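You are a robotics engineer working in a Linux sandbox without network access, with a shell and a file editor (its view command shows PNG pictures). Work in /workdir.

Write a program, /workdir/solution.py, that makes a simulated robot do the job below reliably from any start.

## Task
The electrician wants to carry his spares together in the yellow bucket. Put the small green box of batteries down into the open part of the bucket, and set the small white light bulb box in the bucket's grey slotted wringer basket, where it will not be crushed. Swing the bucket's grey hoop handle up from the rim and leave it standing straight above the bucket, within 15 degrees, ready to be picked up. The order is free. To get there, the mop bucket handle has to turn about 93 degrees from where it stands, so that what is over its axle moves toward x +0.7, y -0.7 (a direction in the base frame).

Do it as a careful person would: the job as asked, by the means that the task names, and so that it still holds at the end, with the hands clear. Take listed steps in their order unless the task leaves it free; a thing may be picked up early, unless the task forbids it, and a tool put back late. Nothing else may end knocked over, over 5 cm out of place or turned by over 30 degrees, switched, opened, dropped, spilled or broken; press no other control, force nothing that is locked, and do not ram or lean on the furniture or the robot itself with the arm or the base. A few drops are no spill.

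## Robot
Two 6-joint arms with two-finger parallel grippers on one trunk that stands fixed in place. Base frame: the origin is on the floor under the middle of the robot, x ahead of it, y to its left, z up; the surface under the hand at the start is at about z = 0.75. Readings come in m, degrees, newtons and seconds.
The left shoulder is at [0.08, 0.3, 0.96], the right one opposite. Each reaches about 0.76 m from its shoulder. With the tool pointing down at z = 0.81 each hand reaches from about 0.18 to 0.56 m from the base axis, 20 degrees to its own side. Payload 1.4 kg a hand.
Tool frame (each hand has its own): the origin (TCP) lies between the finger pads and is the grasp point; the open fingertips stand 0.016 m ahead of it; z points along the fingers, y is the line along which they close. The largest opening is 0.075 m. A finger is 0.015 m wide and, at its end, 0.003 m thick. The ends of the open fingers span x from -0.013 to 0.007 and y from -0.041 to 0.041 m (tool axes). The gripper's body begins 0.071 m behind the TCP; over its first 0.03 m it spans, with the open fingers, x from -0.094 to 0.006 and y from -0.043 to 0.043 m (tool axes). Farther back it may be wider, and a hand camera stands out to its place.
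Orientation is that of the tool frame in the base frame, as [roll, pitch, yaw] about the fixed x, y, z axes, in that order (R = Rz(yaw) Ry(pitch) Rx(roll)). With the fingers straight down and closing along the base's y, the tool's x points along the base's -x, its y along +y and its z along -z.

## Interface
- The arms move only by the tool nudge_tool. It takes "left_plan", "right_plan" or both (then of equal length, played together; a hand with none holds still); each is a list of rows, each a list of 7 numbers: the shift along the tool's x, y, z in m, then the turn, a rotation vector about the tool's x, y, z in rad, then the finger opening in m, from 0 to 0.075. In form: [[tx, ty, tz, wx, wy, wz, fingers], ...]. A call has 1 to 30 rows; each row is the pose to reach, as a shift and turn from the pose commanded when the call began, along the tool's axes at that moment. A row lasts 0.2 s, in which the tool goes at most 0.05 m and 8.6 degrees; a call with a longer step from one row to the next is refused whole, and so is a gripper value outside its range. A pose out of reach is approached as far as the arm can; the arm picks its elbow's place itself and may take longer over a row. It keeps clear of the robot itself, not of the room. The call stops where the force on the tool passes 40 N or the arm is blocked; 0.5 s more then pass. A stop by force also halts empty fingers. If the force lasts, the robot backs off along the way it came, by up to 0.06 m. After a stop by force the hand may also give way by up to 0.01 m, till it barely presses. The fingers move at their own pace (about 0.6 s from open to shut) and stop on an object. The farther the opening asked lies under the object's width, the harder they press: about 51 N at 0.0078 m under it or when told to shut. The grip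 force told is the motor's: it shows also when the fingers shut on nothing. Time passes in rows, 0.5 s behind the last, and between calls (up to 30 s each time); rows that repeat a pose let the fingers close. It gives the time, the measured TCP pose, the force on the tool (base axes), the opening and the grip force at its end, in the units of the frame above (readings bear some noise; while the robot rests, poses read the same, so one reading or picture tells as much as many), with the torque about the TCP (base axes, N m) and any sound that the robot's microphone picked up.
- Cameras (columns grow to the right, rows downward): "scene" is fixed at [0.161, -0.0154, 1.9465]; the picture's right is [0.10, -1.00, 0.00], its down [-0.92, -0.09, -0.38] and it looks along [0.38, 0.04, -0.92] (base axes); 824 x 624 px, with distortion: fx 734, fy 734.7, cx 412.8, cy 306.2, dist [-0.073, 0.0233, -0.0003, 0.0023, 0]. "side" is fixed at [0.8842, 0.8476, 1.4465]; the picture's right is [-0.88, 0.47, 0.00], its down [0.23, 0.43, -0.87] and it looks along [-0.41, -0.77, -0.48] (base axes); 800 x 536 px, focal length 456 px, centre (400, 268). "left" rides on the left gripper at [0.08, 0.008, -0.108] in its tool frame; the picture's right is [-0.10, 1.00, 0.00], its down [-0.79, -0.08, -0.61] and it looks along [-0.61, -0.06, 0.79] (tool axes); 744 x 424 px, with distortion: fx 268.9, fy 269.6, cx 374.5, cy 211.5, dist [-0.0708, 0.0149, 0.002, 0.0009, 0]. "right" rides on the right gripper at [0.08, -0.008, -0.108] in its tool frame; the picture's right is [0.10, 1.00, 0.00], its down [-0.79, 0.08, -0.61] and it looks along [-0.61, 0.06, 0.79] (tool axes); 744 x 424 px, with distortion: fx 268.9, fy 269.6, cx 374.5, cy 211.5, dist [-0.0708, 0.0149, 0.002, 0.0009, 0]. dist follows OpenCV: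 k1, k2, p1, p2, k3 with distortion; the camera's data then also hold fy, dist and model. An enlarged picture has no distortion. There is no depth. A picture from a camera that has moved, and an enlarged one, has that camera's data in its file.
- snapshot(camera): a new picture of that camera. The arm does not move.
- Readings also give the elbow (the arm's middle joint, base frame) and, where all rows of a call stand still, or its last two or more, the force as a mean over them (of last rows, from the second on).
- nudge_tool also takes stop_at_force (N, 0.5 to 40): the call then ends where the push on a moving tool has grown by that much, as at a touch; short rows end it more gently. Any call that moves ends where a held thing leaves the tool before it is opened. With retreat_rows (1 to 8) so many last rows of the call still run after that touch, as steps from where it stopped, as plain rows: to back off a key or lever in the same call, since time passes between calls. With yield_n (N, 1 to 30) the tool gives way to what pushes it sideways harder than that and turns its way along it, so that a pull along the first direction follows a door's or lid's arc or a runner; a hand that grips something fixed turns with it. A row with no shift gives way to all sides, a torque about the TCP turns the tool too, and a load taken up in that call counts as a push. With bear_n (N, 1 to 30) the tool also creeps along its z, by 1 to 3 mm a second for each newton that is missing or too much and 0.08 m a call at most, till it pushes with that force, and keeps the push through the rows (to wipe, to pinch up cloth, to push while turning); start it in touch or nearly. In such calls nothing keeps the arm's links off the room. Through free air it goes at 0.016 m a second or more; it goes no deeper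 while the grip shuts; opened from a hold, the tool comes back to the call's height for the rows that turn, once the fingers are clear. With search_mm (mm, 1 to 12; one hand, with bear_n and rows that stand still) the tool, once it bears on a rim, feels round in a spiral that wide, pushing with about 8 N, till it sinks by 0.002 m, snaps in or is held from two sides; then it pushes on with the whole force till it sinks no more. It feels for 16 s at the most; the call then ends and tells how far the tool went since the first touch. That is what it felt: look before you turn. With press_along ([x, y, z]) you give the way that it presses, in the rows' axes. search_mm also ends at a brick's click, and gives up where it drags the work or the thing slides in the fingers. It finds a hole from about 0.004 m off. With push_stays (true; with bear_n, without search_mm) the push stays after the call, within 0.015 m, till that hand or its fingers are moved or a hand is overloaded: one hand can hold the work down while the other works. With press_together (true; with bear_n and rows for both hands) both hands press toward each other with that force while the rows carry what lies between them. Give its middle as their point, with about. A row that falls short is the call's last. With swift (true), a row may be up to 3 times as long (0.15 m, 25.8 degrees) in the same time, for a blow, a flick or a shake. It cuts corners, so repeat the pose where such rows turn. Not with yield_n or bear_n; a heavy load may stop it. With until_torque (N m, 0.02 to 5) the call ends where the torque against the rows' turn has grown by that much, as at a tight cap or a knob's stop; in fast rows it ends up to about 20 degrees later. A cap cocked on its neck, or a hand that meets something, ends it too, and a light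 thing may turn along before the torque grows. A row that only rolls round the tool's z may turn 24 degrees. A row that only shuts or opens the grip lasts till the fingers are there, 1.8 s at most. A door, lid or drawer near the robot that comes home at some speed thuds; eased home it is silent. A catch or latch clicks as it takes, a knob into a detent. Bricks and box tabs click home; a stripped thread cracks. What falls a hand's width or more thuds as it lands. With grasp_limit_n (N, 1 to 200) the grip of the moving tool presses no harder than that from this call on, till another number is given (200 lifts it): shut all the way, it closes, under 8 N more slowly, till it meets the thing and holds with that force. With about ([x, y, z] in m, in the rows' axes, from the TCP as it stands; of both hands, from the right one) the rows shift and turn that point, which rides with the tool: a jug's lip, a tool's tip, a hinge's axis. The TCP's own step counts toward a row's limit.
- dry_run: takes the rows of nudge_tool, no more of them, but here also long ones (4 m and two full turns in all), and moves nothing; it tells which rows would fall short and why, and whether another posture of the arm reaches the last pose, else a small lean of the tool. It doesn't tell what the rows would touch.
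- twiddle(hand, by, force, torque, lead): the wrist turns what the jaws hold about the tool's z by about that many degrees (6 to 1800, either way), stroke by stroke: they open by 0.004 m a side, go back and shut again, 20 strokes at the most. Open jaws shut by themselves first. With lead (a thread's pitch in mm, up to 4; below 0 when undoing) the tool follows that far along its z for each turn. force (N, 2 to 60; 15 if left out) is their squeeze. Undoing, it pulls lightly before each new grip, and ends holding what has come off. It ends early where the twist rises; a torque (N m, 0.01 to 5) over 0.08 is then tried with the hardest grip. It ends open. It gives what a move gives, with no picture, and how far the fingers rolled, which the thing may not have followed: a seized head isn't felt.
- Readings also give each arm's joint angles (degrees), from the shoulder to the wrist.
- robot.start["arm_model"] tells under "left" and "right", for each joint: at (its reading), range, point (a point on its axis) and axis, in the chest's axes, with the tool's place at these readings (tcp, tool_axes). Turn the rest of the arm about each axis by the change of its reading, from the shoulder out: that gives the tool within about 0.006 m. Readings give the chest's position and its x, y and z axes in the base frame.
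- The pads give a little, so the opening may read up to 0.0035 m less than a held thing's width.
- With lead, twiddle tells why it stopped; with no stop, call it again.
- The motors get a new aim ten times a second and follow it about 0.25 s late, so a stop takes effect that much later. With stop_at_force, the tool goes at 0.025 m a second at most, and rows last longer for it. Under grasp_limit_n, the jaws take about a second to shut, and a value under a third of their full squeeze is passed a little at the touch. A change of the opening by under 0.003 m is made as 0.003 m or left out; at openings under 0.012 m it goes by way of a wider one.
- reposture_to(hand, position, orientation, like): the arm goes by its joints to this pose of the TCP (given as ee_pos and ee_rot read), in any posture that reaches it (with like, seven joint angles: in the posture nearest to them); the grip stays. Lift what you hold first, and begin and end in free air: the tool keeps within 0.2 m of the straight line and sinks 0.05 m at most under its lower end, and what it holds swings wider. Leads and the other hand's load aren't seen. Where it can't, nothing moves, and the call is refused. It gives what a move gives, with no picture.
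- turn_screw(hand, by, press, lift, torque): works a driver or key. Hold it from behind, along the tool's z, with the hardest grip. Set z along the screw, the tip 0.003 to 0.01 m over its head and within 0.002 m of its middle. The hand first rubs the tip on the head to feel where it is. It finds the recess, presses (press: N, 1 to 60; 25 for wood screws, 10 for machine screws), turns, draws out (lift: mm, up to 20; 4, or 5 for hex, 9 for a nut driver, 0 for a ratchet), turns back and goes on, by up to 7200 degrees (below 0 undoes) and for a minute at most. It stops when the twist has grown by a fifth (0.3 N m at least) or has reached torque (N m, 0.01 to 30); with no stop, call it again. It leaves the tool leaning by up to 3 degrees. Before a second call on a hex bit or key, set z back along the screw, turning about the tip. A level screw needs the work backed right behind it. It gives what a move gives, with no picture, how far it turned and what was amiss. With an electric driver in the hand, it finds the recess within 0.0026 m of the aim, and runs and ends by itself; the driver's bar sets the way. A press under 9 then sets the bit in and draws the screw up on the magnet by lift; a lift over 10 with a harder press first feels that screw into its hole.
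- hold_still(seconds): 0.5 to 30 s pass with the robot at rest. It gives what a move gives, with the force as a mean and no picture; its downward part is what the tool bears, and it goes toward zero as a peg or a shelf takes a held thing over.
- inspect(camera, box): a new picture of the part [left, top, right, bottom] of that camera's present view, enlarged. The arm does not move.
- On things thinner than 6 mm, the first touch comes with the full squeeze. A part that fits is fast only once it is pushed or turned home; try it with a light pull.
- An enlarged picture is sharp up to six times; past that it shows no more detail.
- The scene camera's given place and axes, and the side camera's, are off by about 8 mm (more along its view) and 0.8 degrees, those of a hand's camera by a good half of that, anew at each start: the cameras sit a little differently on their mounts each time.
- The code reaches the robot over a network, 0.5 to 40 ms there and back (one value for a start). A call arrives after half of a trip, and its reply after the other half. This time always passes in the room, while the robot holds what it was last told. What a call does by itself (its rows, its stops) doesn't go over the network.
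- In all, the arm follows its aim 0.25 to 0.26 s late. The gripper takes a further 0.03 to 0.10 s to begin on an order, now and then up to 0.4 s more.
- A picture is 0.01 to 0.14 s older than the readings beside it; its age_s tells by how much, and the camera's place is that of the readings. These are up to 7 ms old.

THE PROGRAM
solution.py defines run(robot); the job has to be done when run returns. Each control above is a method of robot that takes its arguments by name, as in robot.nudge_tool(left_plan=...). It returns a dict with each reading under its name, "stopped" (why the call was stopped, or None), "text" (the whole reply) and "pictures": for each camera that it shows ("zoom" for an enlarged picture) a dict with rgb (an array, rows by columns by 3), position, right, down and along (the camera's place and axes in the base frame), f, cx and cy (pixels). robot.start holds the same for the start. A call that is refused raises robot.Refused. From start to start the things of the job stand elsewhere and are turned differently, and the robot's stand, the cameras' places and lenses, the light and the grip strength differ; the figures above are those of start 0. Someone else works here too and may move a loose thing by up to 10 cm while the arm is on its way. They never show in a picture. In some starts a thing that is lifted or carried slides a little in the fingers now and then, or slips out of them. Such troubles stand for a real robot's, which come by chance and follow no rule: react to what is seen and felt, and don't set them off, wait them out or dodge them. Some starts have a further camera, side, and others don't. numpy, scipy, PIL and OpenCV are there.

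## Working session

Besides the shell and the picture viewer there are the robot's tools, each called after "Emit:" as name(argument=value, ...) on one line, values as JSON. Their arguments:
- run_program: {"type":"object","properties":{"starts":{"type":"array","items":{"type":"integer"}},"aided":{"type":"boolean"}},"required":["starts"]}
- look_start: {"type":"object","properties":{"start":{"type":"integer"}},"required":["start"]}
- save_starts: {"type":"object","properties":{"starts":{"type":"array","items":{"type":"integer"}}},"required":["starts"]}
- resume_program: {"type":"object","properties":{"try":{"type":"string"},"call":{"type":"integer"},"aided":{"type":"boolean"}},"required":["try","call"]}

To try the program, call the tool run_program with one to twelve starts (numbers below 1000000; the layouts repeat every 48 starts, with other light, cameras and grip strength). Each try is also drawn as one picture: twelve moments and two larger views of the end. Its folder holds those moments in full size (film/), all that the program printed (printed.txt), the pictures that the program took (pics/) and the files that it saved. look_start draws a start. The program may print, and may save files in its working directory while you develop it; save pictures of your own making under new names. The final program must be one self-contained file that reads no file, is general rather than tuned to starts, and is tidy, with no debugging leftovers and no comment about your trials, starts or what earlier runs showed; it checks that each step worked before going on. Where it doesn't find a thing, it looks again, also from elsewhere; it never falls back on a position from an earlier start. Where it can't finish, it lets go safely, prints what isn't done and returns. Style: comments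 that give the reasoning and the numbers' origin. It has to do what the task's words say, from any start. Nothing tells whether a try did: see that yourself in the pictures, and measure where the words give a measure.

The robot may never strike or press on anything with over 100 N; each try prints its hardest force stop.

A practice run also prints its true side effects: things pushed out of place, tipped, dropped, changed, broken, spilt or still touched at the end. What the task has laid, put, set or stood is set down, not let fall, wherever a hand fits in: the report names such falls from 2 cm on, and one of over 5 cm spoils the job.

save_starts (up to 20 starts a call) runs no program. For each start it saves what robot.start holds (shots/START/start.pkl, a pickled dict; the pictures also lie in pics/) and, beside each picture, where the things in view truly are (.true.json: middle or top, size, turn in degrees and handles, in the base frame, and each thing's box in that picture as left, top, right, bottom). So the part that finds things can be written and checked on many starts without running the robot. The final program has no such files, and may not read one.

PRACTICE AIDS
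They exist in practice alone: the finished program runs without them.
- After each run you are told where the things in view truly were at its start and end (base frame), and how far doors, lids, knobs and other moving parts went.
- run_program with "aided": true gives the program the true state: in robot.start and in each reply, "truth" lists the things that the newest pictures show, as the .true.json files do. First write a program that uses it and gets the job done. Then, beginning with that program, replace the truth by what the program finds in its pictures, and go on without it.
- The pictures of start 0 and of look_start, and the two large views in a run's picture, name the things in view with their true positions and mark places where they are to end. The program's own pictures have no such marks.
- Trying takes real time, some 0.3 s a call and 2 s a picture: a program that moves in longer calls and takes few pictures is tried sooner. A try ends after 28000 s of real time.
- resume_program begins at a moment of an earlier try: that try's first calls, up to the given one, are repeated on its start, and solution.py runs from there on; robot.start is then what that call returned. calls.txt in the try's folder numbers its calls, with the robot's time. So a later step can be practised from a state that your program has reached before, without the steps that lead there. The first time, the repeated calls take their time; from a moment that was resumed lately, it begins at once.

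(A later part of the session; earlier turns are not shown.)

```bash
cd /workdir/runs; f(){ awk '/attempt putting the battery box in the bucket$/{p=1} p{print} /^Trouble with putting/{exit}' 015_start$1/printed.txt | sed -E 's/ sag \[[^]]*\]//; s/ L \[.*//; s/ +/ /g' | cut -c1-215; }; f 0; echo; echo ======; f 10
```

```text
 99.6 #51 attempt putting the battery box in the bucket
 99.6 #51 stow_battery 
 102.8 #52 follow r err [-2.7 -1.4 0.8] 0.1deg q [-26. -10. 90. 50. 90. -0.] F [3.1, -0.1, 2.2] w 0.0651 f [ 0. 0. -0.1]
 102.8 #52 line_up_battery 
 102.8 #52 open 0.075
 102.8 #54 enlarged 24: [(0.67, [0.761, 0.337, 0.78]), (0.48, [0.758, 0.334, 0.78]), (0.42, [0.771, 0.341, 0.78])] true ([0.756, 0.342, 0.78], 65.0, 0)
 107.7 #55 follow l err [ 0.8 -0.7 -2.9] 0.3deg q [-3. 47. 70. 18. 90. 0.] F [4.7, 1.0, 0.8] w 0.0751 f [0. 0. 0.2]
 107.7 #56 close_up [0.7673 0.3269 0.7793] yaw 63.3 up [0.01 0. 1. ] like 0.61 believed [0.7606 0.3367 0.78 ] like 0.25 true ([0.756, 0.342, 0.78], 65.0, 0)
 107.7 #56 handle battery box
 110.7 #57 follow l err [1. 0.1 3.2] 0.3deg q [ 8. 59. 58. 16. 112. 21.] F [-6.0, 2.2, 2.1] w 0.0751 f [ 0. 0. -0.]
 110.7 #58 close_up [0.7734 0.3316 0.7804] yaw 65.2 up [ 0.02 -0. 1. ] like 0.59 believed [0.7673 0.3269 0.7793] like 0.52 true ([0.756, 0.342, 0.78], 65.0, 0)
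 113.4 #59 follow l err [-1.1 1.4 1.7] 0.4deg q [ 7. 61. 55. 17. 113. 20.] F [-8.5, 0.7, 0.4] w 0.0751 f [ 0. 0. -0.1]
 114.5 #60 open 0.000
 116.6 #61 follow l err [ 0.8 -0.3 1.2] 0.3deg q [ 6. 77. 35. 21. 112. 19.] F [-10.6, 0.7, 0.1] w 0.0000 f [ 0. 0. -0.1]
 120.3 #62 follow l err [-0.6 6. -2.5] 0.7deg q [ 0. 74. 43. 15. 108. 15.] F [6.9, 0.1, -1.1] w 0.0000 f [1. 2.1 0. ]
 122.0 #63 follow l err [ 0.7 1.8 -4.1] 0.5deg q [ 1. 63. 54. 16. 109. 16.] F [8.3, 0.9, -0.8] w 0.0000 f [0. 0. 0.3]
 123.9 #64 follow l err [-3.6 2.5 -9.8] 1.4deg q [ 7. 62. 55. 18. 113. 20.] F [-0.6, -0.2, -2.4] w 0.0000 f [0. 0. 0.3]
 123.9 #64 handle False load 
 125.2 #65 open 0.075
 126.9 #66 follow l err [-0.9 -0.1 -2.6] 0.5deg q [-2. 48. 67. 20. 90. -0.] F [6.4, -0.4, -0.2] w 0.0751 f [0. 0. 0.2]
 126.9 #67 close_up [0.7809 0.3623 0.781 ] yaw 55.2 up [0.01 0.01 1. ] like 0.68 believed [0.7673 0.3269 0.7793] like 0.15 true ([0.771, 0.375, 0.78], 56.0, 0)
 126.9 #67 handle battery box
 129.5 #68 follow l err [2.3 1.9 4.3] 0.5deg q [ 2. 58. 61. 12. 103. 11.] F [-0.9, -0.1, 1.1] w 0.0751 f [ 0. 0. -0.1]
 129.5 #69 close_up [0.7808 0.3585 0.7821] yaw 55.2 up [0.01 0. 1. ] like 0.69 believed [0.7809 0.3623 0.781 ] like 0.35 true ([0.771, 0.375, 0.78], 56.0, 0)
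 131.2 #70 follow l err [-1.1 1.7 -2.2] 0.4deg q [ 2. 58. 62. 11. 103. 11.] F [-6.8, 1.1, 0.6] w 0.0751 f [0. 0. 0.]
 132.3 #71 open 0.000
 134.4 #72 follow l err [-0.2 1.3 2. ] 0.2deg q [ 1. 72. 46. 13. 102. 10.] F [-8.3, 0.2, 1.0] w 0.0000 f [ 0. 0. -0.1]
 137.9 #73 follow l err [2.4 6.5 6.4] 1.5deg q [-4. 75. 41. 14. 99. 7.] F [-10.7, -0.9, 1.5] w 0.0000 f [1.3 1.9 0. ]
 139.7 #74 follow l err [-2.1 0.1 -7.4] 0.7deg q [ -4. 62. 55. 12. 100. 7.] F [5.4, 0.4, -1.9] w 0.0000 f [0. 0. 0.5]
 141.4 #75 follow l err [-0.5 -0.9 -1.8] 0.4deg q [ 2. 58. 63. 11. 103. 11.] F [6.1, 0.6, -1.5] w 0.0000 f [0. 0. 0.5]
 141.4 #75 handle False load 
 142.5 #76 open 0.075
 144.0 #77 follow l err [ 0.3 0.7 -2.5] 0.2deg q [-5. 52. 60. 23. 90. -0.] F [2.9, -0.4, -1.0] w 0.0751 f [0. 0. 0.2]
 144.0 #78 close_up [0.7908 0.3767 0.7812] yaw 49.6 up [0. 0.01 1. ] like 0.70 believed [0.7809 0.3623 0.781 ] like 0.20 true ([0.781, 0.39, 0.78], 51.0, 0)
 144.0 #78 swing [ 0.5737 -0.0329 43.2453] -> [ 0.5364 -0.0221 105.9358]
 145.3 #79 open 0.055
 149.2 #80 follow l err [-1.5 0.7 -6.1] 0.9deg q [12. 41. 49. 31. 73. -9.] F [-12.1, 2.3, -4.3] w 0.0551 f [0. 0. 0.4]
 149.2 #81 measure_bucket True 0.87 [ 0.5755 -0.0361 42.8106] true ([0.577, -0.024], 45.0, 0, 93.0)
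 151.1 #82 follow l err [1.7 0.3 4.4] 1.0deg q [13. 45. 43. 30. 74. -9.] F [0.5, 0.8, 1.4] w 0.0551 f [0. 0. 0.1]
 152.4 #83 follow l err [-0.3 0. -1. ] 0.3deg q [ 13. 45. 44. 30. 73. -10.] F [-5.4, 1.4, -1.3] w 0.0551 f [0. 0. 0.2]
 154.3 #84 follow l err [-0. 3.5 3.8] 0.5deg q [14. 50. 44. 24. 74. -9.] F [-5.1, 1.4, -0.6] w 0.0551 f [ 0. 0. -0.1]
 155.6 #85 follow l err [0.3 2.7 0.2] 0.4deg q [14. 51. 43. 25. 74. -9.] F [-1.1, -0.3, -0.2] w 0.0551 f [ 0. 0. -0.1]
 157.7 #87 grip (200, 0.007, 0.022) False w 0.0311
 158.8 #88 relax l err [0.5 1.1 0.1] 0.4deg q [ 14. 51. 43. 25. 75. -10.] F [4.4, -1.3, 0.6] w 0.0311 f [ 0. 0. -0.1]
 159.7 #89 open 0.055
 161.6 #90 follow l err [ 0.2 -0.4 -0.4] 0.1deg q [ 13. 48. 36. 35. 74. -10.] F [9.4, -1.9, 1.4] w 0.0551 f [0. 0. 0.]
 161.6 #91 measure_bucket True 0.92 [ 0.5798 -0.0311 44.5074] true ([0.577, -0.024], 45.0, 0, 93.0)
 161.6 #91 open 0.055
 163.7 #92 follow l err [ 0.5 -1.1 -2.2] 0.4deg q [12. 42. 47. 31. 74. -9.] F [8.6, -2.1, 3.2] w 0.0551 f [0. 0. 0.2]
 163.7 #93 measure_bucket True 0.88 [ 0.5788 -0.0349 44.1861] true ([0.577, -0.024], 45.0, 0, 93.0)
 165.7 #94 follow l err [0.4 0.4 0.5] 0.3deg q [13. 45. 44. 30. 74. -8.] F [-5.2, 2.0, -1.6] w 0.0551 f [0. 0. 0.1]
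 167.6 #95 follow l err [-0.7 1.9 -0.8] 0.6deg q [14. 50. 45. 25. 75. -8.] F [-2.0, 1.4, 0.7] w 0.0551 f [0. 0. 0.2]
 169.0 #96 grip (200, 0.007, 0.022) True w 0.0141
 169.0 #96 drag [0.1784 0.0253 1.0142] yaw 105.0 up [-0.88 0. -0.47]
 176.2 #98 follow l err [ 7. -16.6 1.7] 5.5deg q [ 37. 12. 97. 32. 142. 51.] F [-3.2, 5.1, -3.5] w 0.0129 f [0. 0. 0.2]
 176.2 #99 measure_bucket True 0.97 [ 0.5431 -0.0344 105.4449] true ([0.54, -0.029], 107.0, 0, 93.0)
 179.0 #100 follow l err [ 6.9 -18.4 1.9] 6.6deg q [ 37. 9. 101. 31. 142. 52.] F [3.3, -4.8, -1.6] w 0.0126 f [0. 0. 0.2]
 179.0 #101 measure_bucket True 0.97 [ 0.5373 -0.0247 106.7527] true ([0.535, -0.019], 108.0, 0, 93.0)
 181.0 #102 relax l err [-0.2 -1.4 -0.9] 0.6deg q [ 37. 9. 101. 31. 142. 52.] F [-2.8, 2.8, -2.1] w 0.0126 f [0. 0. 0.2]
 182.1 #103 open 0.055
 184.0 #104 follow l err [-0.8 0.1 1.2] 0.2deg q [ 40. 8. 90. 47. 144. 56.] F [0.7, 1.1, -2.6] w 0.0551 f [ 0. 0. -0.1]
 184.0 #105 measure_bucket True 0.97 [ 0.5371 -0.0239 106.7392] true ([0.535, -0.019], 108.0, 0, 93.0)
 184.0 #105 pick 
 185.8 #106 open 0.075
 190.4 #107 follow l err [2.4 4.2 5.8] 0.4deg q [-6. 56. 51. 28. 89. -0.] F [-14.6, -1.0, -0.2] w 0.0751 f [ 0. 0. -0.4]
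 190.4 #108 close_up [0.7905 0.3748 0.7769] yaw 49.5 up [0. 0.01 1. ] like 0.68 believed [0.7908 0.3767 0.7812] like 0.43 true ([0.781, 0.39, 0.78], 51.0, 0)
 190.4 #108 handle battery box
 192.4 #109 follow l err [-1.4 1. -3.5] 0.6deg q [-2. 59. 62. 10. 93. 2.] F [-6.6, 0.2, 2.1] w 0.0751 f [ 0. 0. -0.2]
 192.4 #110 close_up [0.7907 0.3744 0.7799] yaw 49.4 up [ 0.01 -0. 1. ] like 0.66 believed [0.7905 0.3748 0.7769] like 0.46 true ([0.781, 0.39, 0.78], 51.0, 0)
 194.2 #111 follow l err [ 0.8 -0.5 0.7] 0.5deg q [-2. 59. 60. 12. 93. 2.] F [-1.7, -0.1, -1.8] w 0.0751 f [ 0. 0. -0.2]
 195.2 #112 open 0.000
 197.3 #113 follow l err [0.8 0.8 1.8] 0.4deg q [-3. 74. 43. 13. 92. 2.] F [-6.2, -1.0, 1.5] w 0.0000 f [ 0. 0. -0.1]
 201.2 #114 follow l err [4.3 6.3 9.1] 2.1deg q [-8. 81. 27. 20. 90. -1.] F [-2.6, -1.1, 1.0] w 0.0000 f [1.5 1.7 0. ]
 203.2 #115 follow l err [-0.1 1.5 -4.3] 0.3deg q [-8. 66. 48. 15. 90. -2.] F [8.4, 1.4, -1.0] w 0.0000 f [0. 0. 0.3]
 205.1 #116 follow l err [-0.4 1.5 -2.5] 0.2deg q [-2. 59. 60. 11. 93. 2.] F [13.0, 0.9, -1.2] w 0.0000 f [0. 0. 0.3]
 205.1 #116 handle False load 
 206.2 #117 open 0.075
 207.7 #118 follow l err [ 1.3 -1.3 -3. ] 0.3deg q [-6. 56. 54. 25. 90. -0.] F [2.6, 0.1, -2.0] w 0.0751 f [0. 0. 0.2]
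 207.7 #119 close_up [0.8061 0.3978 0.7794] yaw 40.9 up [0. 0.01 1. ] like 0.70 believed [0.7905 0.3748 0.7769] like 0.20 true ([0.795, 0.409, 0.78], 42.0, 0)
 207.7 #119 handle battery box
 210.0 #120 follow l err [2. 1.4 2.4] 0.4deg q [ -2. 58. 68. -4. 103. 9.] F [5.2, 0.7, 0.1] w 0.0751 f [0. 0. 0.]
 210.0 #121 close_up [0.8046 0.3943 0.7802] yaw 40.5 up [0. 0. 1.] like 0.68 believed [0.8061 0.3978 0.7794] like 0.42 true ([0.795, 0.409, 0.78], 42.0, 0)
 211.7 #122 follow l err [-2. 1.9 -4.9] 0.4deg q [ -2. 58. 70. -5. 103. 8.] F [7.3, 0.7, -1.8] w 0.0751 f [0. 0. 0.4]
 213.0 #123 follow l err [-0.1 -0.1 -1.6] 0.2deg q [ -1. 58. 69. -4. 103. 9.] F [-0.9, 0.6, -1.6] w 0.0751 f [0. 0. 0.5]
 214.3 #124 open 0.000
 216.7 #125 follow l err [-0. -0.7 1.8] 0.4deg q [ -2. 72. 53. -2. 102. 8.] F [-14.8, 0.1, 3.0] w 0.0000 f [ 0. 0. -0.1]
 220.2 #126 follow l err [3. 6.5 9.1] 1.8deg q [-7. 79. 38. 4. 99. 5.] F [-11.8, -2.2, 1.4] w 0.0000 f [1.7 1.5 0. ]
 222.1 #127 follow l err [ 0.4 1.5 -3.8] 0.3deg q [ -6. 65. 56. -1. 100. 6.] F [7.3, 0.8, -2.1] w 0.0000 f [0. 0. 0.3]
 223.8 #128 follow l err [-0.7 0.6 -2.9] 0.4deg q [ -1. 58. 69. -4. 104. 9.] F [6.5, -0.1, -2.3] w 0.0000 f [0. 0. 0.3]
 223.8 #128 handle False load 
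 224.9 #129 open 0.075
 226.8 #130 follow l err [ 1. -1.3 -0.4] 0.3deg q [-7. 64. 38. 33. 90. -0.] F [-16.1, -3.4, -0.5] w 0.0751 f [0. 0. 0.]
 226.8 #131 close_up [0.8216 0.4099 0.7787] yaw 34.2 up [-0. 0.01 1. ] like 0.68 believed [0.8061 0.3978 0.7794] like 0.20 true ([0.811, 0.422, 0.78], 35.0, 0)
 226.8 #131 handle battery box
 229.2 #132 follow l err [-1.2 0.3 -3.6] 0.5deg q [ -3. 60. 68. -9. 103. 7.] F [7.4, 1.4, -1.6] w 0.0751 f [0. 0. 0.3]
 229.2 #133 close_up [0.82 0.4059 0.7822] yaw 34.0 up [0. 0.01 1. ] like 0.73 believed [0.8216 0.4099 0.7787] like 0.35 true ([0.811, 0.422, 0.78], 35.0, 0)
 230.9 #134 follow l err [ 1.2 0.2 -2. ] 0.4deg q [ -3. 59. 69. -9. 104. 8.] F [5.9, 0.3, -1.6] w 0.0751 f [0. 0. 0.4]
 232.0 #135 open 0.000
 234.1 #136 follow l err [-0.9 -1.2 2. ] 0.2deg q [ -4. 73. 51. -5. 102. 7.] F [-8.8, -0.8, 2.2] w 0.0000 f [ 0. 0. -0.1]
 237.8 #137 follow l err [2.4 2.1 7.4] 1.2deg q [ -7. 82. 32. 3. 100. 5.] F [-6.1, -1.7, 0.2] w 0.0000 f [1.9 1.3 0. ]
 239.8 #138 follow l err [-1.5 1. -5.4] 0.7deg q [ -7. 67. 54. -3. 101. 5.] F [4.5, 1.2, -1.6] w 0.0000 f [0. 0. 0.4]
 241.6 #139 follow l err [ 0.2 -0.5 -1. ] 0.1deg q [ -3. 59. 68. -9. 104. 8.] F [6.8, 0.7, -2.1] w 0.0000 f [0. 0. 0.4]
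 241.6 #139 handle False load 
 242.7 #140 open 0.075
 244.2 #141 follow l err [ 1.2 -1.5 -3.6] 0.5deg q [-8. 55. 66. 4. 90. 0.] F [-2.7, -0.9, -1.9] w 0.0751 f [0. 0. 0.3]
 244.2 #142 close_up [0.8368 0.421 0.7802] yaw 26.6 up [0. 0.01 1. ] like 0.67 believed [0.8216 0.4099 0.7787] like 0.31 true ([0.826, 0.433, 0.78], 28.0, 0)
 244.2 #142 handle battery box
Trouble with putting the battery box in the bucket: the battery box is out of reach.

======
 83.8 #41 attempt putting the battery box in the bucket
 83.8 #41 stow_battery 
 87.1 #42 follow r err [-1.2 0.1 0.9] 0.4deg q [-25. -10. 90. 50. 90. -0.] F [3.2, -2.1, 3.4] w 0.0652 f [ 0. 0. -0.1]
 87.1 #42 line_up_battery 
 87.1 #42 open 0.075
 87.1 #44 enlarged 8: [(0.69, [0.79, 0.407, 0.78]), (0.51, [0.794, 0.382, 0.78]), (0.43, [0.787, 0.421, 0.78])] true ([0.792, 0.392, 0.78], -81.0, 0)
 91.5 #45 follow l err [ 0.3 -0. 3. ] 0.5deg q [-8. 56. 51. 27. 90. 0.] F [-4.9, -0.4, 0.9] w 0.0750 f [ 0. 0. -0.2]
 91.5 #46 close_up [0.8039 0.3925 0.7831] yaw 97.9 up [0. 0.01 1. ] like 0.67 believed [0.7899 0.4066 0.78 ] like 0.16 true ([0.792, 0.392, 0.78], -81.0, 0)
 91.5 #46 handle battery box
Trouble with putting the battery box in the bucket: the battery box is out of reach.
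```

```bash
cd /workdir/runs; f(){ awk '/attempt putting the battery box in the bucket$/{p=1} p{print} /^Trouble with putting/{exit}' 015_start$1/printed.txt | sed -E 's/ sag \[[^]]*\]//; s/ L \[.*//; s/ +/ /g' | cut -c1-215; }; f 18;  echo ======; f 36
```

```text
 76.6 #38 attempt putting the battery box in the bucket
 76.6 #38 stow_battery 
 80.0 #39 follow r err [ 0.7 1.7 -0.5] 0.7deg q [-25. -10. 91. 49. 89. -0.] F [3.5, -0.6, 5.6] w 0.0653 f [0. 0. 0.]
 80.0 #39 line_up_battery 
 80.0 #39 open 0.075
 80.0 #42 enlarged 24: [(0.72, [0.758, 0.283, 0.78]), (0.64, [0.756, 0.284, 0.78]), (0.5, [0.757, 0.277, 0.78])] true ([0.758, 0.288, 0.78], -49.0, 0)
 85.3 #43 follow l err [ 1.9 -1.5 -0.8] 0.5deg q [ 2. 46. 71. 18. 91. 0.] F [3.4, 0.3, 2.8] w 0.0751 f [0. 0. 0.1]
 85.3 #44 close_up [0.7564 0.2845 0.7779] yaw 130.1 up [ 0. -0.01 1. ] like 0.70 believed [0.7576 0.2829 0.78 ] like 0.50 true ([0.758, 0.288, 0.78], -49.0, 0)
 85.3 #44 swing [ 0.6429 -0.0284 44.9848] -> [ 0.5836 0.0259 112.3737]
 86.6 #45 open 0.055
 90.4 #46 follow l err [ 1.2 -0.7 -4.9] 0.5deg q [12. 46. 48. 16. 78. -4.] F [-8.3, 1.3, -2.3] w 0.0551 f [0. 0. 0.3]
 90.4 #47 measure_bucket True 0.73 [ 0.6416 -0.0284 45.3336] true ([0.648, -0.024], 45.0, 0, 93.0)
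 92.3 #48 follow l err [1.7 0.8 4.3] 0.4deg q [12. 50. 44. 15. 79. -4.] F [-8.5, 2.0, -2.1] w 0.0551 f [0. 0. 0.]
 93.6 #49 follow l err [-0.8 0.5 -7.2] 0.6deg q [12. 49. 47. 14. 79. -4.] F [10.6, -1.1, 1.1] w 0.0551 f [0. 0. 0.6]
 95.0 #50 follow l err [0.3 0.3 1.1] 0.4deg q [12. 49. 46. 15. 79. -4.] F [-1.2, 0.4, -0.4] w 0.0551 f [0. 0. 0.5]
 96.9 #51 follow l err [1.6 0.8 5.1] 1.0deg q [12. 57. 40. 12. 80. -4.] F [-8.6, 2.8, -1.1] w 0.0551 f [0. 0. 0.1]
 98.3 #52 follow l err [ 0.6 -0.9 1.5] 0.4deg q [13. 57. 39. 13. 79. -4.] F [-13.0, 3.9, -3.0] w 0.0551 f [0. 0. 0.]
 99.4 #53 grip (200, 0.007, 0.022) True w 0.0107
 99.4 #53 drag [0.1751 0.0356 1.0142] yaw 111.0 up [-0.95 0. -0.33]
 108.1 #55 follow l err [ 9.3 -18.8 1.5] 6.8deg q [ 36. 18. 93. 34. 155. 60.] F [-2.6, 5.7, -0.1] w 0.0099 f [0. 0. 0.]
 108.1 #56 measure_bucket True 0.88 [ 0.6112 0.0139 118.2656] true ([0.614, 0.019], 119.0, 0, 93.0)
 111.2 #57 follow l err [ 8.4 -14.7 2.1] 6.9deg q [ 33. 8. 109. 15. 150. 45.] F [4.8, -5.1, 1.5] w 0.0099 f [0. 0. 0.]
 111.2 #58 measure_bucket True 0.87 [ 0.5857 0.0297 113.1262] true ([0.591, 0.035], 113.0, 0, 93.0)
 113.2 #59 relax l err [ 0.7 -1.3 -0.6] 0.6deg q [ 33. 8. 109. 14. 149. 45.] F [0.4, -1.5, 0.4] w 0.0099 f [0. 0. 0.]
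 114.3 #60 open 0.055
 116.3 #61 follow l err [-0. -0.5 0.4] 0.2deg q [ 36. 6. 100. 31. 152. 51.] F [1.0, 2.3, -2.7] w 0.0548 f [ 0. 0. -0.]
 116.3 #62 measure_bucket True 0.89 [ 0.5874 0.0308 113.0173] true ([0.591, 0.035], 113.0, 0, 93.0)
 116.3 #62 pick 
 118.2 #63 open 0.075
 122.5 #64 follow l err [-2.2 0.2 -1.2] 0.4deg q [ 1. 45. 73. 17. 90. -0.] F [-8.6, 0.0, 0.6] w 0.0748 f [0. 0. 0.1]
 122.5 #65 close_up [0.7555 0.2861 0.7776] yaw 130.3 up [ 0. -0.01 1. ] like 0.67 believed [0.7564 0.2845 0.7779] like 0.54 true ([0.758, 0.288, 0.78], -49.0, 0)
 122.5 #65 handle battery box
 125.1 #66 follow l err [ 0.7 -0.4 0.6] 0.1deg q [-11. 60. 62. 10. 52. -29.] F [-10.7, -3.2, 0.7] w 0.0748 f [0. 0. 0.]
 125.1 #67 close_up [0.8062 0.3393 0.778 ] yaw 126.6 up [ 0.01 -0. 1. ] like 0.71 believed [0.7555 0.2861 0.7776] like 0.05 true ([0.805, 0.343, 0.78], -52.0, 0)
 125.1 #67 handle False load 
 125.1 #67 open 0.075
 128.6 #68 follow l err [-1.1 -0.6 -5.1] 0.1deg q [ 1. 45. 74. 16. 90. -0.] F [8.8, 0.1, -1.4] w 0.0748 f [0. 0. 0.4]
 128.6 #69 close_up [0.8009 0.3382 0.782 ] yaw 129.9 up [0.01 0.01 1. ] like 0.67 believed [0.7555 0.2861 0.7776] like 0.09 true ([0.805, 0.343, 0.78], -52.0, 0)
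 128.6 #69 handle battery box
 131.8 #70 follow l err [ 2.2 -0.2 3.2] 0.4deg q [-10. 61. 59. 7. 76. -10.] F [-8.1, -2.2, 1.1] w 0.0748 f [0. 0. 0.1]
 131.8 #71 close_up [0.8015 0.3413 0.7803] yaw 128.5 up [0. 0. 1.] like 0.71 believed [0.8009 0.3382 0.782 ] like 0.39 true ([0.805, 0.343, 0.78], -52.0, 0)
 134.1 #72 follow l err [-1.6 0.8 -4.2] 0.7deg q [-8. 60. 62. 5. 87. -3.] F [1.9, 1.5, -1.4] w 0.0748 f [0. 0. 0.4]
 135.4 #73 follow l err [-1.2 -0.6 -4.1] 0.5deg q [-7. 60. 62. 4. 87. -2.] F [-0.8, 0.6, -1.7] w 0.0748 f [0. 0. 0.7]
 136.8 #74 follow l err [2. 2.5 1.1] 0.6deg q [-8. 60. 62. 4. 86. -3.] F [-6.7, -1.5, -1.7] w 0.0748 f [0. 0. 0.6]
 137.9 #75 open 0.000
 140.1 #76 follow l err [1.2 0.1 2.8] 0.3deg q [-7. 76. 41. 8. 87. -2.] F [-5.3, -0.8, 1.1] w 0.0000 f [ 0. 0. -0.2]
 143.8 #77 follow l err [ 4.6 -7.3 5.5] 2.0deg q [-2. 78. 38. 9. 90. 1.] F [-10.1, -0.3, 1.8] w 0.0000 f [ 1.4 -1.8 0. ]
 145.8 #78 follow l err [-2.3 -1.2 -8.2] 0.9deg q [-2. 64. 56. 5. 90. 1.] F [8.3, 0.6, -1.1] w 0.0000 f [0. 0. 0.6]
 147.8 #79 follow l err [-0.3 -0.6 -1.8] 0.2deg q [-8. 60. 62. 3. 86. -3.] F [8.0, 1.0, -1.6] w 0.0000 f [0. 0. 0.6]
 147.8 #79 handle False load 
 148.9 #80 open 0.075
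 150.7 #81 follow l err [0.2 0.6 0.3] 0.3deg q [-3. 58. 48. 29. 90. 0.] F [-0.1, 0.9, -1.2] w 0.0748 f [ 0. 0. -0.]
 150.7 #82 close_up [0.8122 0.3247 0.7798] yaw 134.6 up [ 0. -0.01 1. ] like 0.72 believed [0.8009 0.3382 0.782 ] like 0.20 true ([0.815, 0.329, 0.78], -46.0, 0)
 150.7 #82 handle battery box
 153.0 #83 follow l err [-1.1 -0.9 -3.4] 0.5deg q [-9. 61. 64. -2. 76. -9.] F [1.7, 0.8, 0.9] w 0.0748 f [0. 0. 0.2]
 153.0 #84 close_up [0.81 0.3281 0.7811] yaw 135.0 up [ 0. -0.01 1. ] like 0.74 believed [0.8122 0.3247 0.7798] like 0.46 true ([0.815, 0.329, 0.78], -46.0, 0)
 154.8 #85 follow l err [-0.5 -0.8 -3.9] 0.4deg q [-9. 60. 65. -2. 76. -9.] F [5.2, -0.2, -1.2] w 0.0748 f [0. 0. 0.5]
 156.0 #86 open 0.000
 158.2 #87 follow l err [0. 0.9 1.2] 0.3deg q [-8. 75. 47. 1. 77. -9.] F [-16.4, -2.3, 3.5] w 0.0000 f [ 0. 0. -0.1]
 161.7 #88 follow l err [ 4.9 -7. 10. ] 1.9deg q [-3. 79. 38. 4. 80. -6.] F [-5.5, 0.3, 0.9] w 0.0000 f [ 1.6 -1.6 0. ]
 163.7 #89 follow l err [-1.2 -0.1 -7.8] 0.9deg q [-3. 66. 56. 1. 80. -6.] F [7.5, 1.0, -1.3] w 0.0000 f [0. 0. 0.5]
 165.6 #90 follow l err [ 1.7 -0.8 -2.4] 0.1deg q [-9. 61. 64. -2. 76. -9.] F [10.6, 1.2, -2.8] w 0.0000 f [0. 0. 0.5]
 165.6 #90 handle False load 
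 166.8 #91 open 0.075
 168.5 #92 follow l err [-0.4 1.4 0.4] 0.2deg q [-2. 63. 40. 32. 90. -0.] F [-16.3, -0.5, -1.3] w 0.0751 f [ 0. 0. -0.]
 168.5 #93 close_up [0.8163 0.3206 0.7787] yaw 136.5 up [ 0. -0.02 1. ] like 0.71 believed [0.8122 0.3247 0.7798] like 0.43 true ([0.819, 0.325, 0.78], -44.0, 0)
 168.5 #93 handle battery box
 170.8 #94 follow l err [-1.7 -1.1 -4.7] 0.5deg q [-8. 61. 64. -1. 76. -9.] F [11.1, 1.4, -2.2] w 0.0751 f [0. 0. 0.3]
 170.8 #95 close_up [0.8193 0.3223 0.7807] yaw 135.9 up [ 0. -0.02 1. ] like 0.77 believed [0.8163 0.3206 0.7787] like 0.38 true ([0.819, 0.325, 0.78], -44.0, 0)
 173.2 #96 follow l err [-0.2 1.5 -6.3] 0.3deg q [-5. 61. 64. -3. 87. -2.] F [6.2, 1.1, -1.3] w 0.0751 f [0. 0. 0.7]
 174.5 #97 follow l err [-1.6 0.9 -6.6] 0.7deg q [-5. 61. 64. -3. 87. -2.] F [-0.3, 0.1, -1.4] w 0.0751 f [0. 0. 1.2]
 175.8 #98 follow l err [ 0.8 0.5 -2.9] 0.3deg q [-5. 61. 64. -3. 87. -2.] F [2.8, 0.1, -2.5] w 0.0751 f [0. 0. 1.4]
 177.0 #99 open 0.000
 179.2 #100 follow l err [ 1.4 -0.3 2. ] 0.5deg q [-5. 77. 43. 2. 87. -2.] F [-10.3, -0.5, 2.2] w 0.0000 f [ 0. 0. -0.1]
 183.3 #101 follow l err [2.1 1.8 3.5] 0.8deg q [-0. 84. 28. 9. 91. 1.] F [-11.8, 0.8, 1.8] w 0.0000 f [ 1.6 -1.6 0. ]
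 185.5 #102 follow l err [-1.8 0.6 -5.6] 1.0deg q [-0. 68. 52. 3. 91. 1.] F [9.7, -0.2, -1.5] w 0.0000 f [0. 0. 0.4]
 187.2 #103 follow l err [ 0.2 -0.2 -3.7] 0.4deg q [-5. 62. 64. -3. 87. -2.] F [8.2, -0.2, -1.1] w 0.0000 f [0. 0. 0.4]
 187.2 #103 handle False load 
 188.4 #104 open 0.075
 190.1 #105 follow l err [-0. 1.8 -0.8] 0.3deg q [-2. 65. 35. 35. 90. 0.] F [-15.7, -0.9, -1.6] w 0.0751 f [0. 0. 0.1]
 190.1 #106 close_up [0.8363 0.3009 0.7791] yaw 146.2 up [ 0. -0.02 1. ] like 0.68 believed [0.8163 0.3206 0.7787] like 0.19 true ([0.839, 0.305, 0.78], -34.0, 0)
 190.1 #106 handle battery box
Trouble with putting the battery box in the bucket: the battery box is out of reach.
======
 84.8 #40 attempt putting the battery box in the bucket
 84.8 #40 stow_battery 
 87.9 #41 follow r err [-0.4 0.2 1. ] 0.4deg q [-25. -10. 90. 50. 90. -0.] F [2.7, -1.2, 3.6] w 0.0653 f [ 0. 0. -0.1]
 87.9 #41 line_up_battery 
 87.9 #41 open 0.075
 87.9 #43 enlarged 24: [(0.66, [0.8, 0.391, 0.78]), (0.46, [0.794, 0.394, 0.78]), (0.46, [0.799, 0.381, 0.78])] true ([0.79, 0.388, 0.78], -106.0, 0)
 92.5 #44 follow l err [ 1.6 -0.7 3.3] 0.7deg q [-7. 60. 45. 30. 90. -0.] F [0.8, 0.5, 1.0] w 0.0750 f [ 0. 0. -0.2]
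 92.5 #45 close_up [0.7967 0.3909 0.7802] yaw 75.0 up [0. 0.01 1. ] like 0.68 believed [0.8001 0.3908 0.78 ] like 0.52 true ([0.79, 0.388, 0.78], -106.0, 0)
 92.5 #45 handle battery box
 94.6 #46 follow l err [-1.6 0.7 -0.3] 0.4deg q [ 1. 62. 61. 0. 105. 10.] F [0.8, -0.3, 2.2] w 0.0750 f [ 0. 0. -0.2]
 94.6 #47 close_up [0.7919 0.3918 0.7809] yaw 74.5 up [-0. -0. 1.] like 0.72 believed [0.7967 0.3909 0.7802] like 0.49 true ([0.79, 0.388, 0.78], -106.0, 0)
 96.8 #48 follow l err [-1.7 -1.1 -5.4] 0.7deg q [-2. 62. 59. 6. 94. 3.] F [-1.0, -0.2, -2.9] w 0.0750 f [0. 0. 0.2]
 98.1 #49 follow l err [ 0.6 -0.4 -1.3] 0.2deg q [-2. 62. 59. 6. 94. 3.] F [5.4, 0.3, -3.5] w 0.0750 f [0. 0. 0.3]
 99.2 #50 open 0.000
 101.5 #51 follow l err [0.4 0.4 1. ] 0.5deg q [-2. 78. 38. 10. 94. 3.] F [-10.5, -0.3, 1.6] w 0.0000 f [ 0. 0. -0.1]
 105.5 #52 follow l err [-1.3 7.9 -3.2] 1.2deg q [-8. 75. 44. 6. 91. -0.] F [9.4, 1.1, -2.2] w 0.0000 f [0.6 2.2 0. ]
 107.2 #53 follow l err [-1.9 -0.2 -5.3] 0.4deg q [-8. 62. 60. 4. 91. -1.] F [3.8, 0.7, -1.4] w 0.0000 f [0. 0. 0.4]
 109.1 #54 follow l err [ 0.3 1.5 -2.2] 0.2deg q [-2. 62. 58. 6. 94. 3.] F [3.0, 0.6, -2.6] w 0.0000 f [0. 0. 0.4]
 109.1 #54 handle False load 
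 110.2 #55 open 0.075
 111.7 #56 follow l err [-0.9 -1.3 -2.2] 0.5deg q [-7. 59. 48. 29. 90. -0.] F [-9.0, -2.0, -3.1] w 0.0750 f [0. 0. 0.2]
 111.7 #57 close_up [0.802 0.4112 0.7822] yaw 67.6 up [0.01 0.02 1. ] like 0.64 believed [0.7967 0.3909 0.7802] like 0.28 true ([0.794, 0.403, 0.78], -113.0, 0)
 111.7 #57 handle battery box
 114.8 #58 follow l err [0.1 1.8 1.4] 0.4deg q [ -1. 62. 60. 1. 105. 10.] F [-0.3, 1.1, 3.0] w 0.0750 f [0. 0. 0.1]
 114.8 #59 close_up [0.7947 0.4066 0.7825] yaw 66.7 up [0.01 0.01 1. ] like 0.76 believed [0.802 0.4112 0.7822] like 0.60 true ([0.794, 0.403, 0.78], -113.0, 0)
 117.0 #60 follow l err [ 0.9 -1.8 -1.1] 0.5deg q [-4. 61. 60. 5. 93. 3.] F [11.4, 0.2, -3.0] w 0.0750 f [0. 0. 0.1]
 118.1 #61 open 0.000
 120.2 #62 follow l err [ 0.7 -0.7 2.1] 0.5deg q [-4. 77. 39. 10. 93. 2.] F [-10.0, -0.4, 0.2] w 0.0000 f [ 0. 0. -0.1]
 124.2 #63 follow l err [0.9 8. 3. ] 1.5deg q [-9. 77. 39. 9. 90. -1.] F [-8.7, -0.9, 1.1] w 0.0000 f [0.9 2.1 0. ]
 125.9 #64 follow l err [-2.1 0.8 -7.9] 0.8deg q [-10. 64. 56. 6. 90. -1.] F [8.5, 1.6, -1.4] w 0.0000 f [0. 0. 0.6]
 127.8 #65 follow l err [ 0.7 1.6 -3.1] 0.3deg q [-4. 61. 60. 4. 94. 3.] F [8.1, 1.0, -1.0] w 0.0000 f [0. 0. 0.6]
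 127.8 #65 handle False load 
 129.7 #66 open 0.075
 131.4 #67 follow l err [-2.1 -1.6 -4.7] 0.5deg q [-8. 62. 42. 32. 90. 0.] F [-8.2, -2.2, -1.9] w 0.0746 f [0. 0. 0.3]
 131.4 #68 close_up [0.801 0.4275 0.782 ] yaw 58.0 up [0.01 0.02 1. ] like 0.68 believed [0.802 0.4112 0.7822] like 0.17 true ([0.8, 0.42, 0.78], -122.0, 0)
 131.4 #68 handle battery box
 133.5 #69 follow l err [-0.5 2.9 -3.2] 0.5deg q [ -3. 61. 64. -1. 104. 9.] F [8.1, 0.7, -2.5] w 0.0746 f [0. 0. 0.6]
 133.5 #70 close_up [0.8 0.4233 0.7847] yaw 57.7 up [-0. 0.01 1. ] like 0.71 believed [0.801 0.4275 0.782 ] like 0.41 true ([0.8, 0.42, 0.78], -122.0, 0)
 135.2 #71 follow l err [-0.2 0.2 -2.3] 0.2deg q [ -3. 60. 65. -1. 104. 9.] F [8.4, 0.9, -1.7] w 0.0746 f [0. 0. 0.7]
 136.5 #72 open 0.000
 138.6 #73 follow l err [ 0.2 -1.4 2.4] 0.3deg q [ -3. 75. 46. 2. 103. 9.] F [-10.7, -0.8, 2.2] w 0.0000 f [ 0. 0. -0.2]
 142.1 #74 follow l err [ 3.9 6.6 10.1] 1.8deg q [ -9. 79. 37. 5. 100. 6.] F [-9.1, -1.9, 2.0] w 0.0000 f [1.2 1.9 0. ]
 144.0 #75 follow l err [-1.4 2.5 -6.9] 0.7deg q [ -8. 65. 56. 1. 101. 6.] F [5.4, 2.2, -1.5] w 0.0000 f [0. 0. 0.5]
 145.9 #76 follow l err [ 0.2 1.5 -2.9] 0.3deg q [ -3. 60. 65. -2. 104. 9.] F [5.0, 0.8, -1.3] w 0.0000 f [0. 0. 0.5]
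 145.9 #76 handle False load 
 147.1 #77 open 0.075
 149.0 #78 follow l err [ 0.1 -1.1 -0.7] 0.3deg q [-10. 63. 39. 33. 90. -0.] F [-16.1, -4.1, -1.1] w 0.0750 f [0. 0. 0.1]
 149.0 #79 close_up [0.8073 0.4362 0.7819] yaw 55.2 up [0.01 0.02 1. ] like 0.67 believed [0.801 0.4275 0.782 ] like 0.30 true ([0.806, 0.429, 0.78], -125.0, 0)
 149.0 #79 handle battery box
 151.1 #80 follow l err [-0.7 1.3 -5. ] 0.6deg q [-7. 61. 64. -2. 93. 2.] F [9.6, 1.0, -1.9] w 0.0750 f [0. 0. 0.4]
 151.1 #81 close_up [0.8069 0.4312 0.7846] yaw 54.2 up [0. 0.02 1. ] like 0.65 believed [0.8073 0.4362 0.7819] like 0.34 true ([0.806, 0.429, 0.78], -125.0, 0)
 153.8 #82 follow l err [ 0.1 0.9 -2.3] 0.2deg q [-7. 60. 65. -3. 93. 2.] F [7.3, 0.3, -2.5] w 0.0750 f [0. 0. 0.6]
 155.1 #83 open 0.000
 157.3 #84 follow l err [1.5 1. 2.7] 0.3deg q [-7. 76. 44. 2. 93. 1.] F [6.4, 1.1, -0.5] w 0.0000 f [ 0. 0. -0.2]
 161.2 #85 follow l err [2.9 7.3 8.9] 1.8deg q [-12. 83. 30. 8. 89. -1.] F [-8.8, -2.1, 1.0] w 0.0000 f [1.3 1.8 0. ]
 163.1 #86 follow l err [-2.6 -0.1 -7.4] 0.8deg q [-12. 67. 53. 1. 89. -1.] F [5.4, 0.9, -1.0] w 0.0000 f [0. 0. 0.5]
 165.1 #87 follow l err [-0.5 2.3 -1.6] 0.2deg q [-7. 60. 65. -3. 93. 2.] F [7.9, 0.8, -1.9] w 0.0000 f [0. 0. 0.5]
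 165.1 #87 handle False load 
 167.0 #88 open 0.075
 168.9 #89 follow l err [-0. 0.1 -4.3] 0.6deg q [-10. 69. 28. 39. 90. -0.] F [-4.0, -2.4, -0.3] w 0.0750 f [0. 0. 0.3]
 168.9 #90 close_up [0.8221 0.4579 0.7824] yaw 44.9 up [0.01 0.03 1. ] like 0.72 believed [0.8073 0.4362 0.7819] like 0.21 true ([0.821, 0.451, 0.78], -135.0, 0)
 168.9 #90 handle battery box
Trouble with putting the battery box in the bucket: the battery box is out of reach.
```

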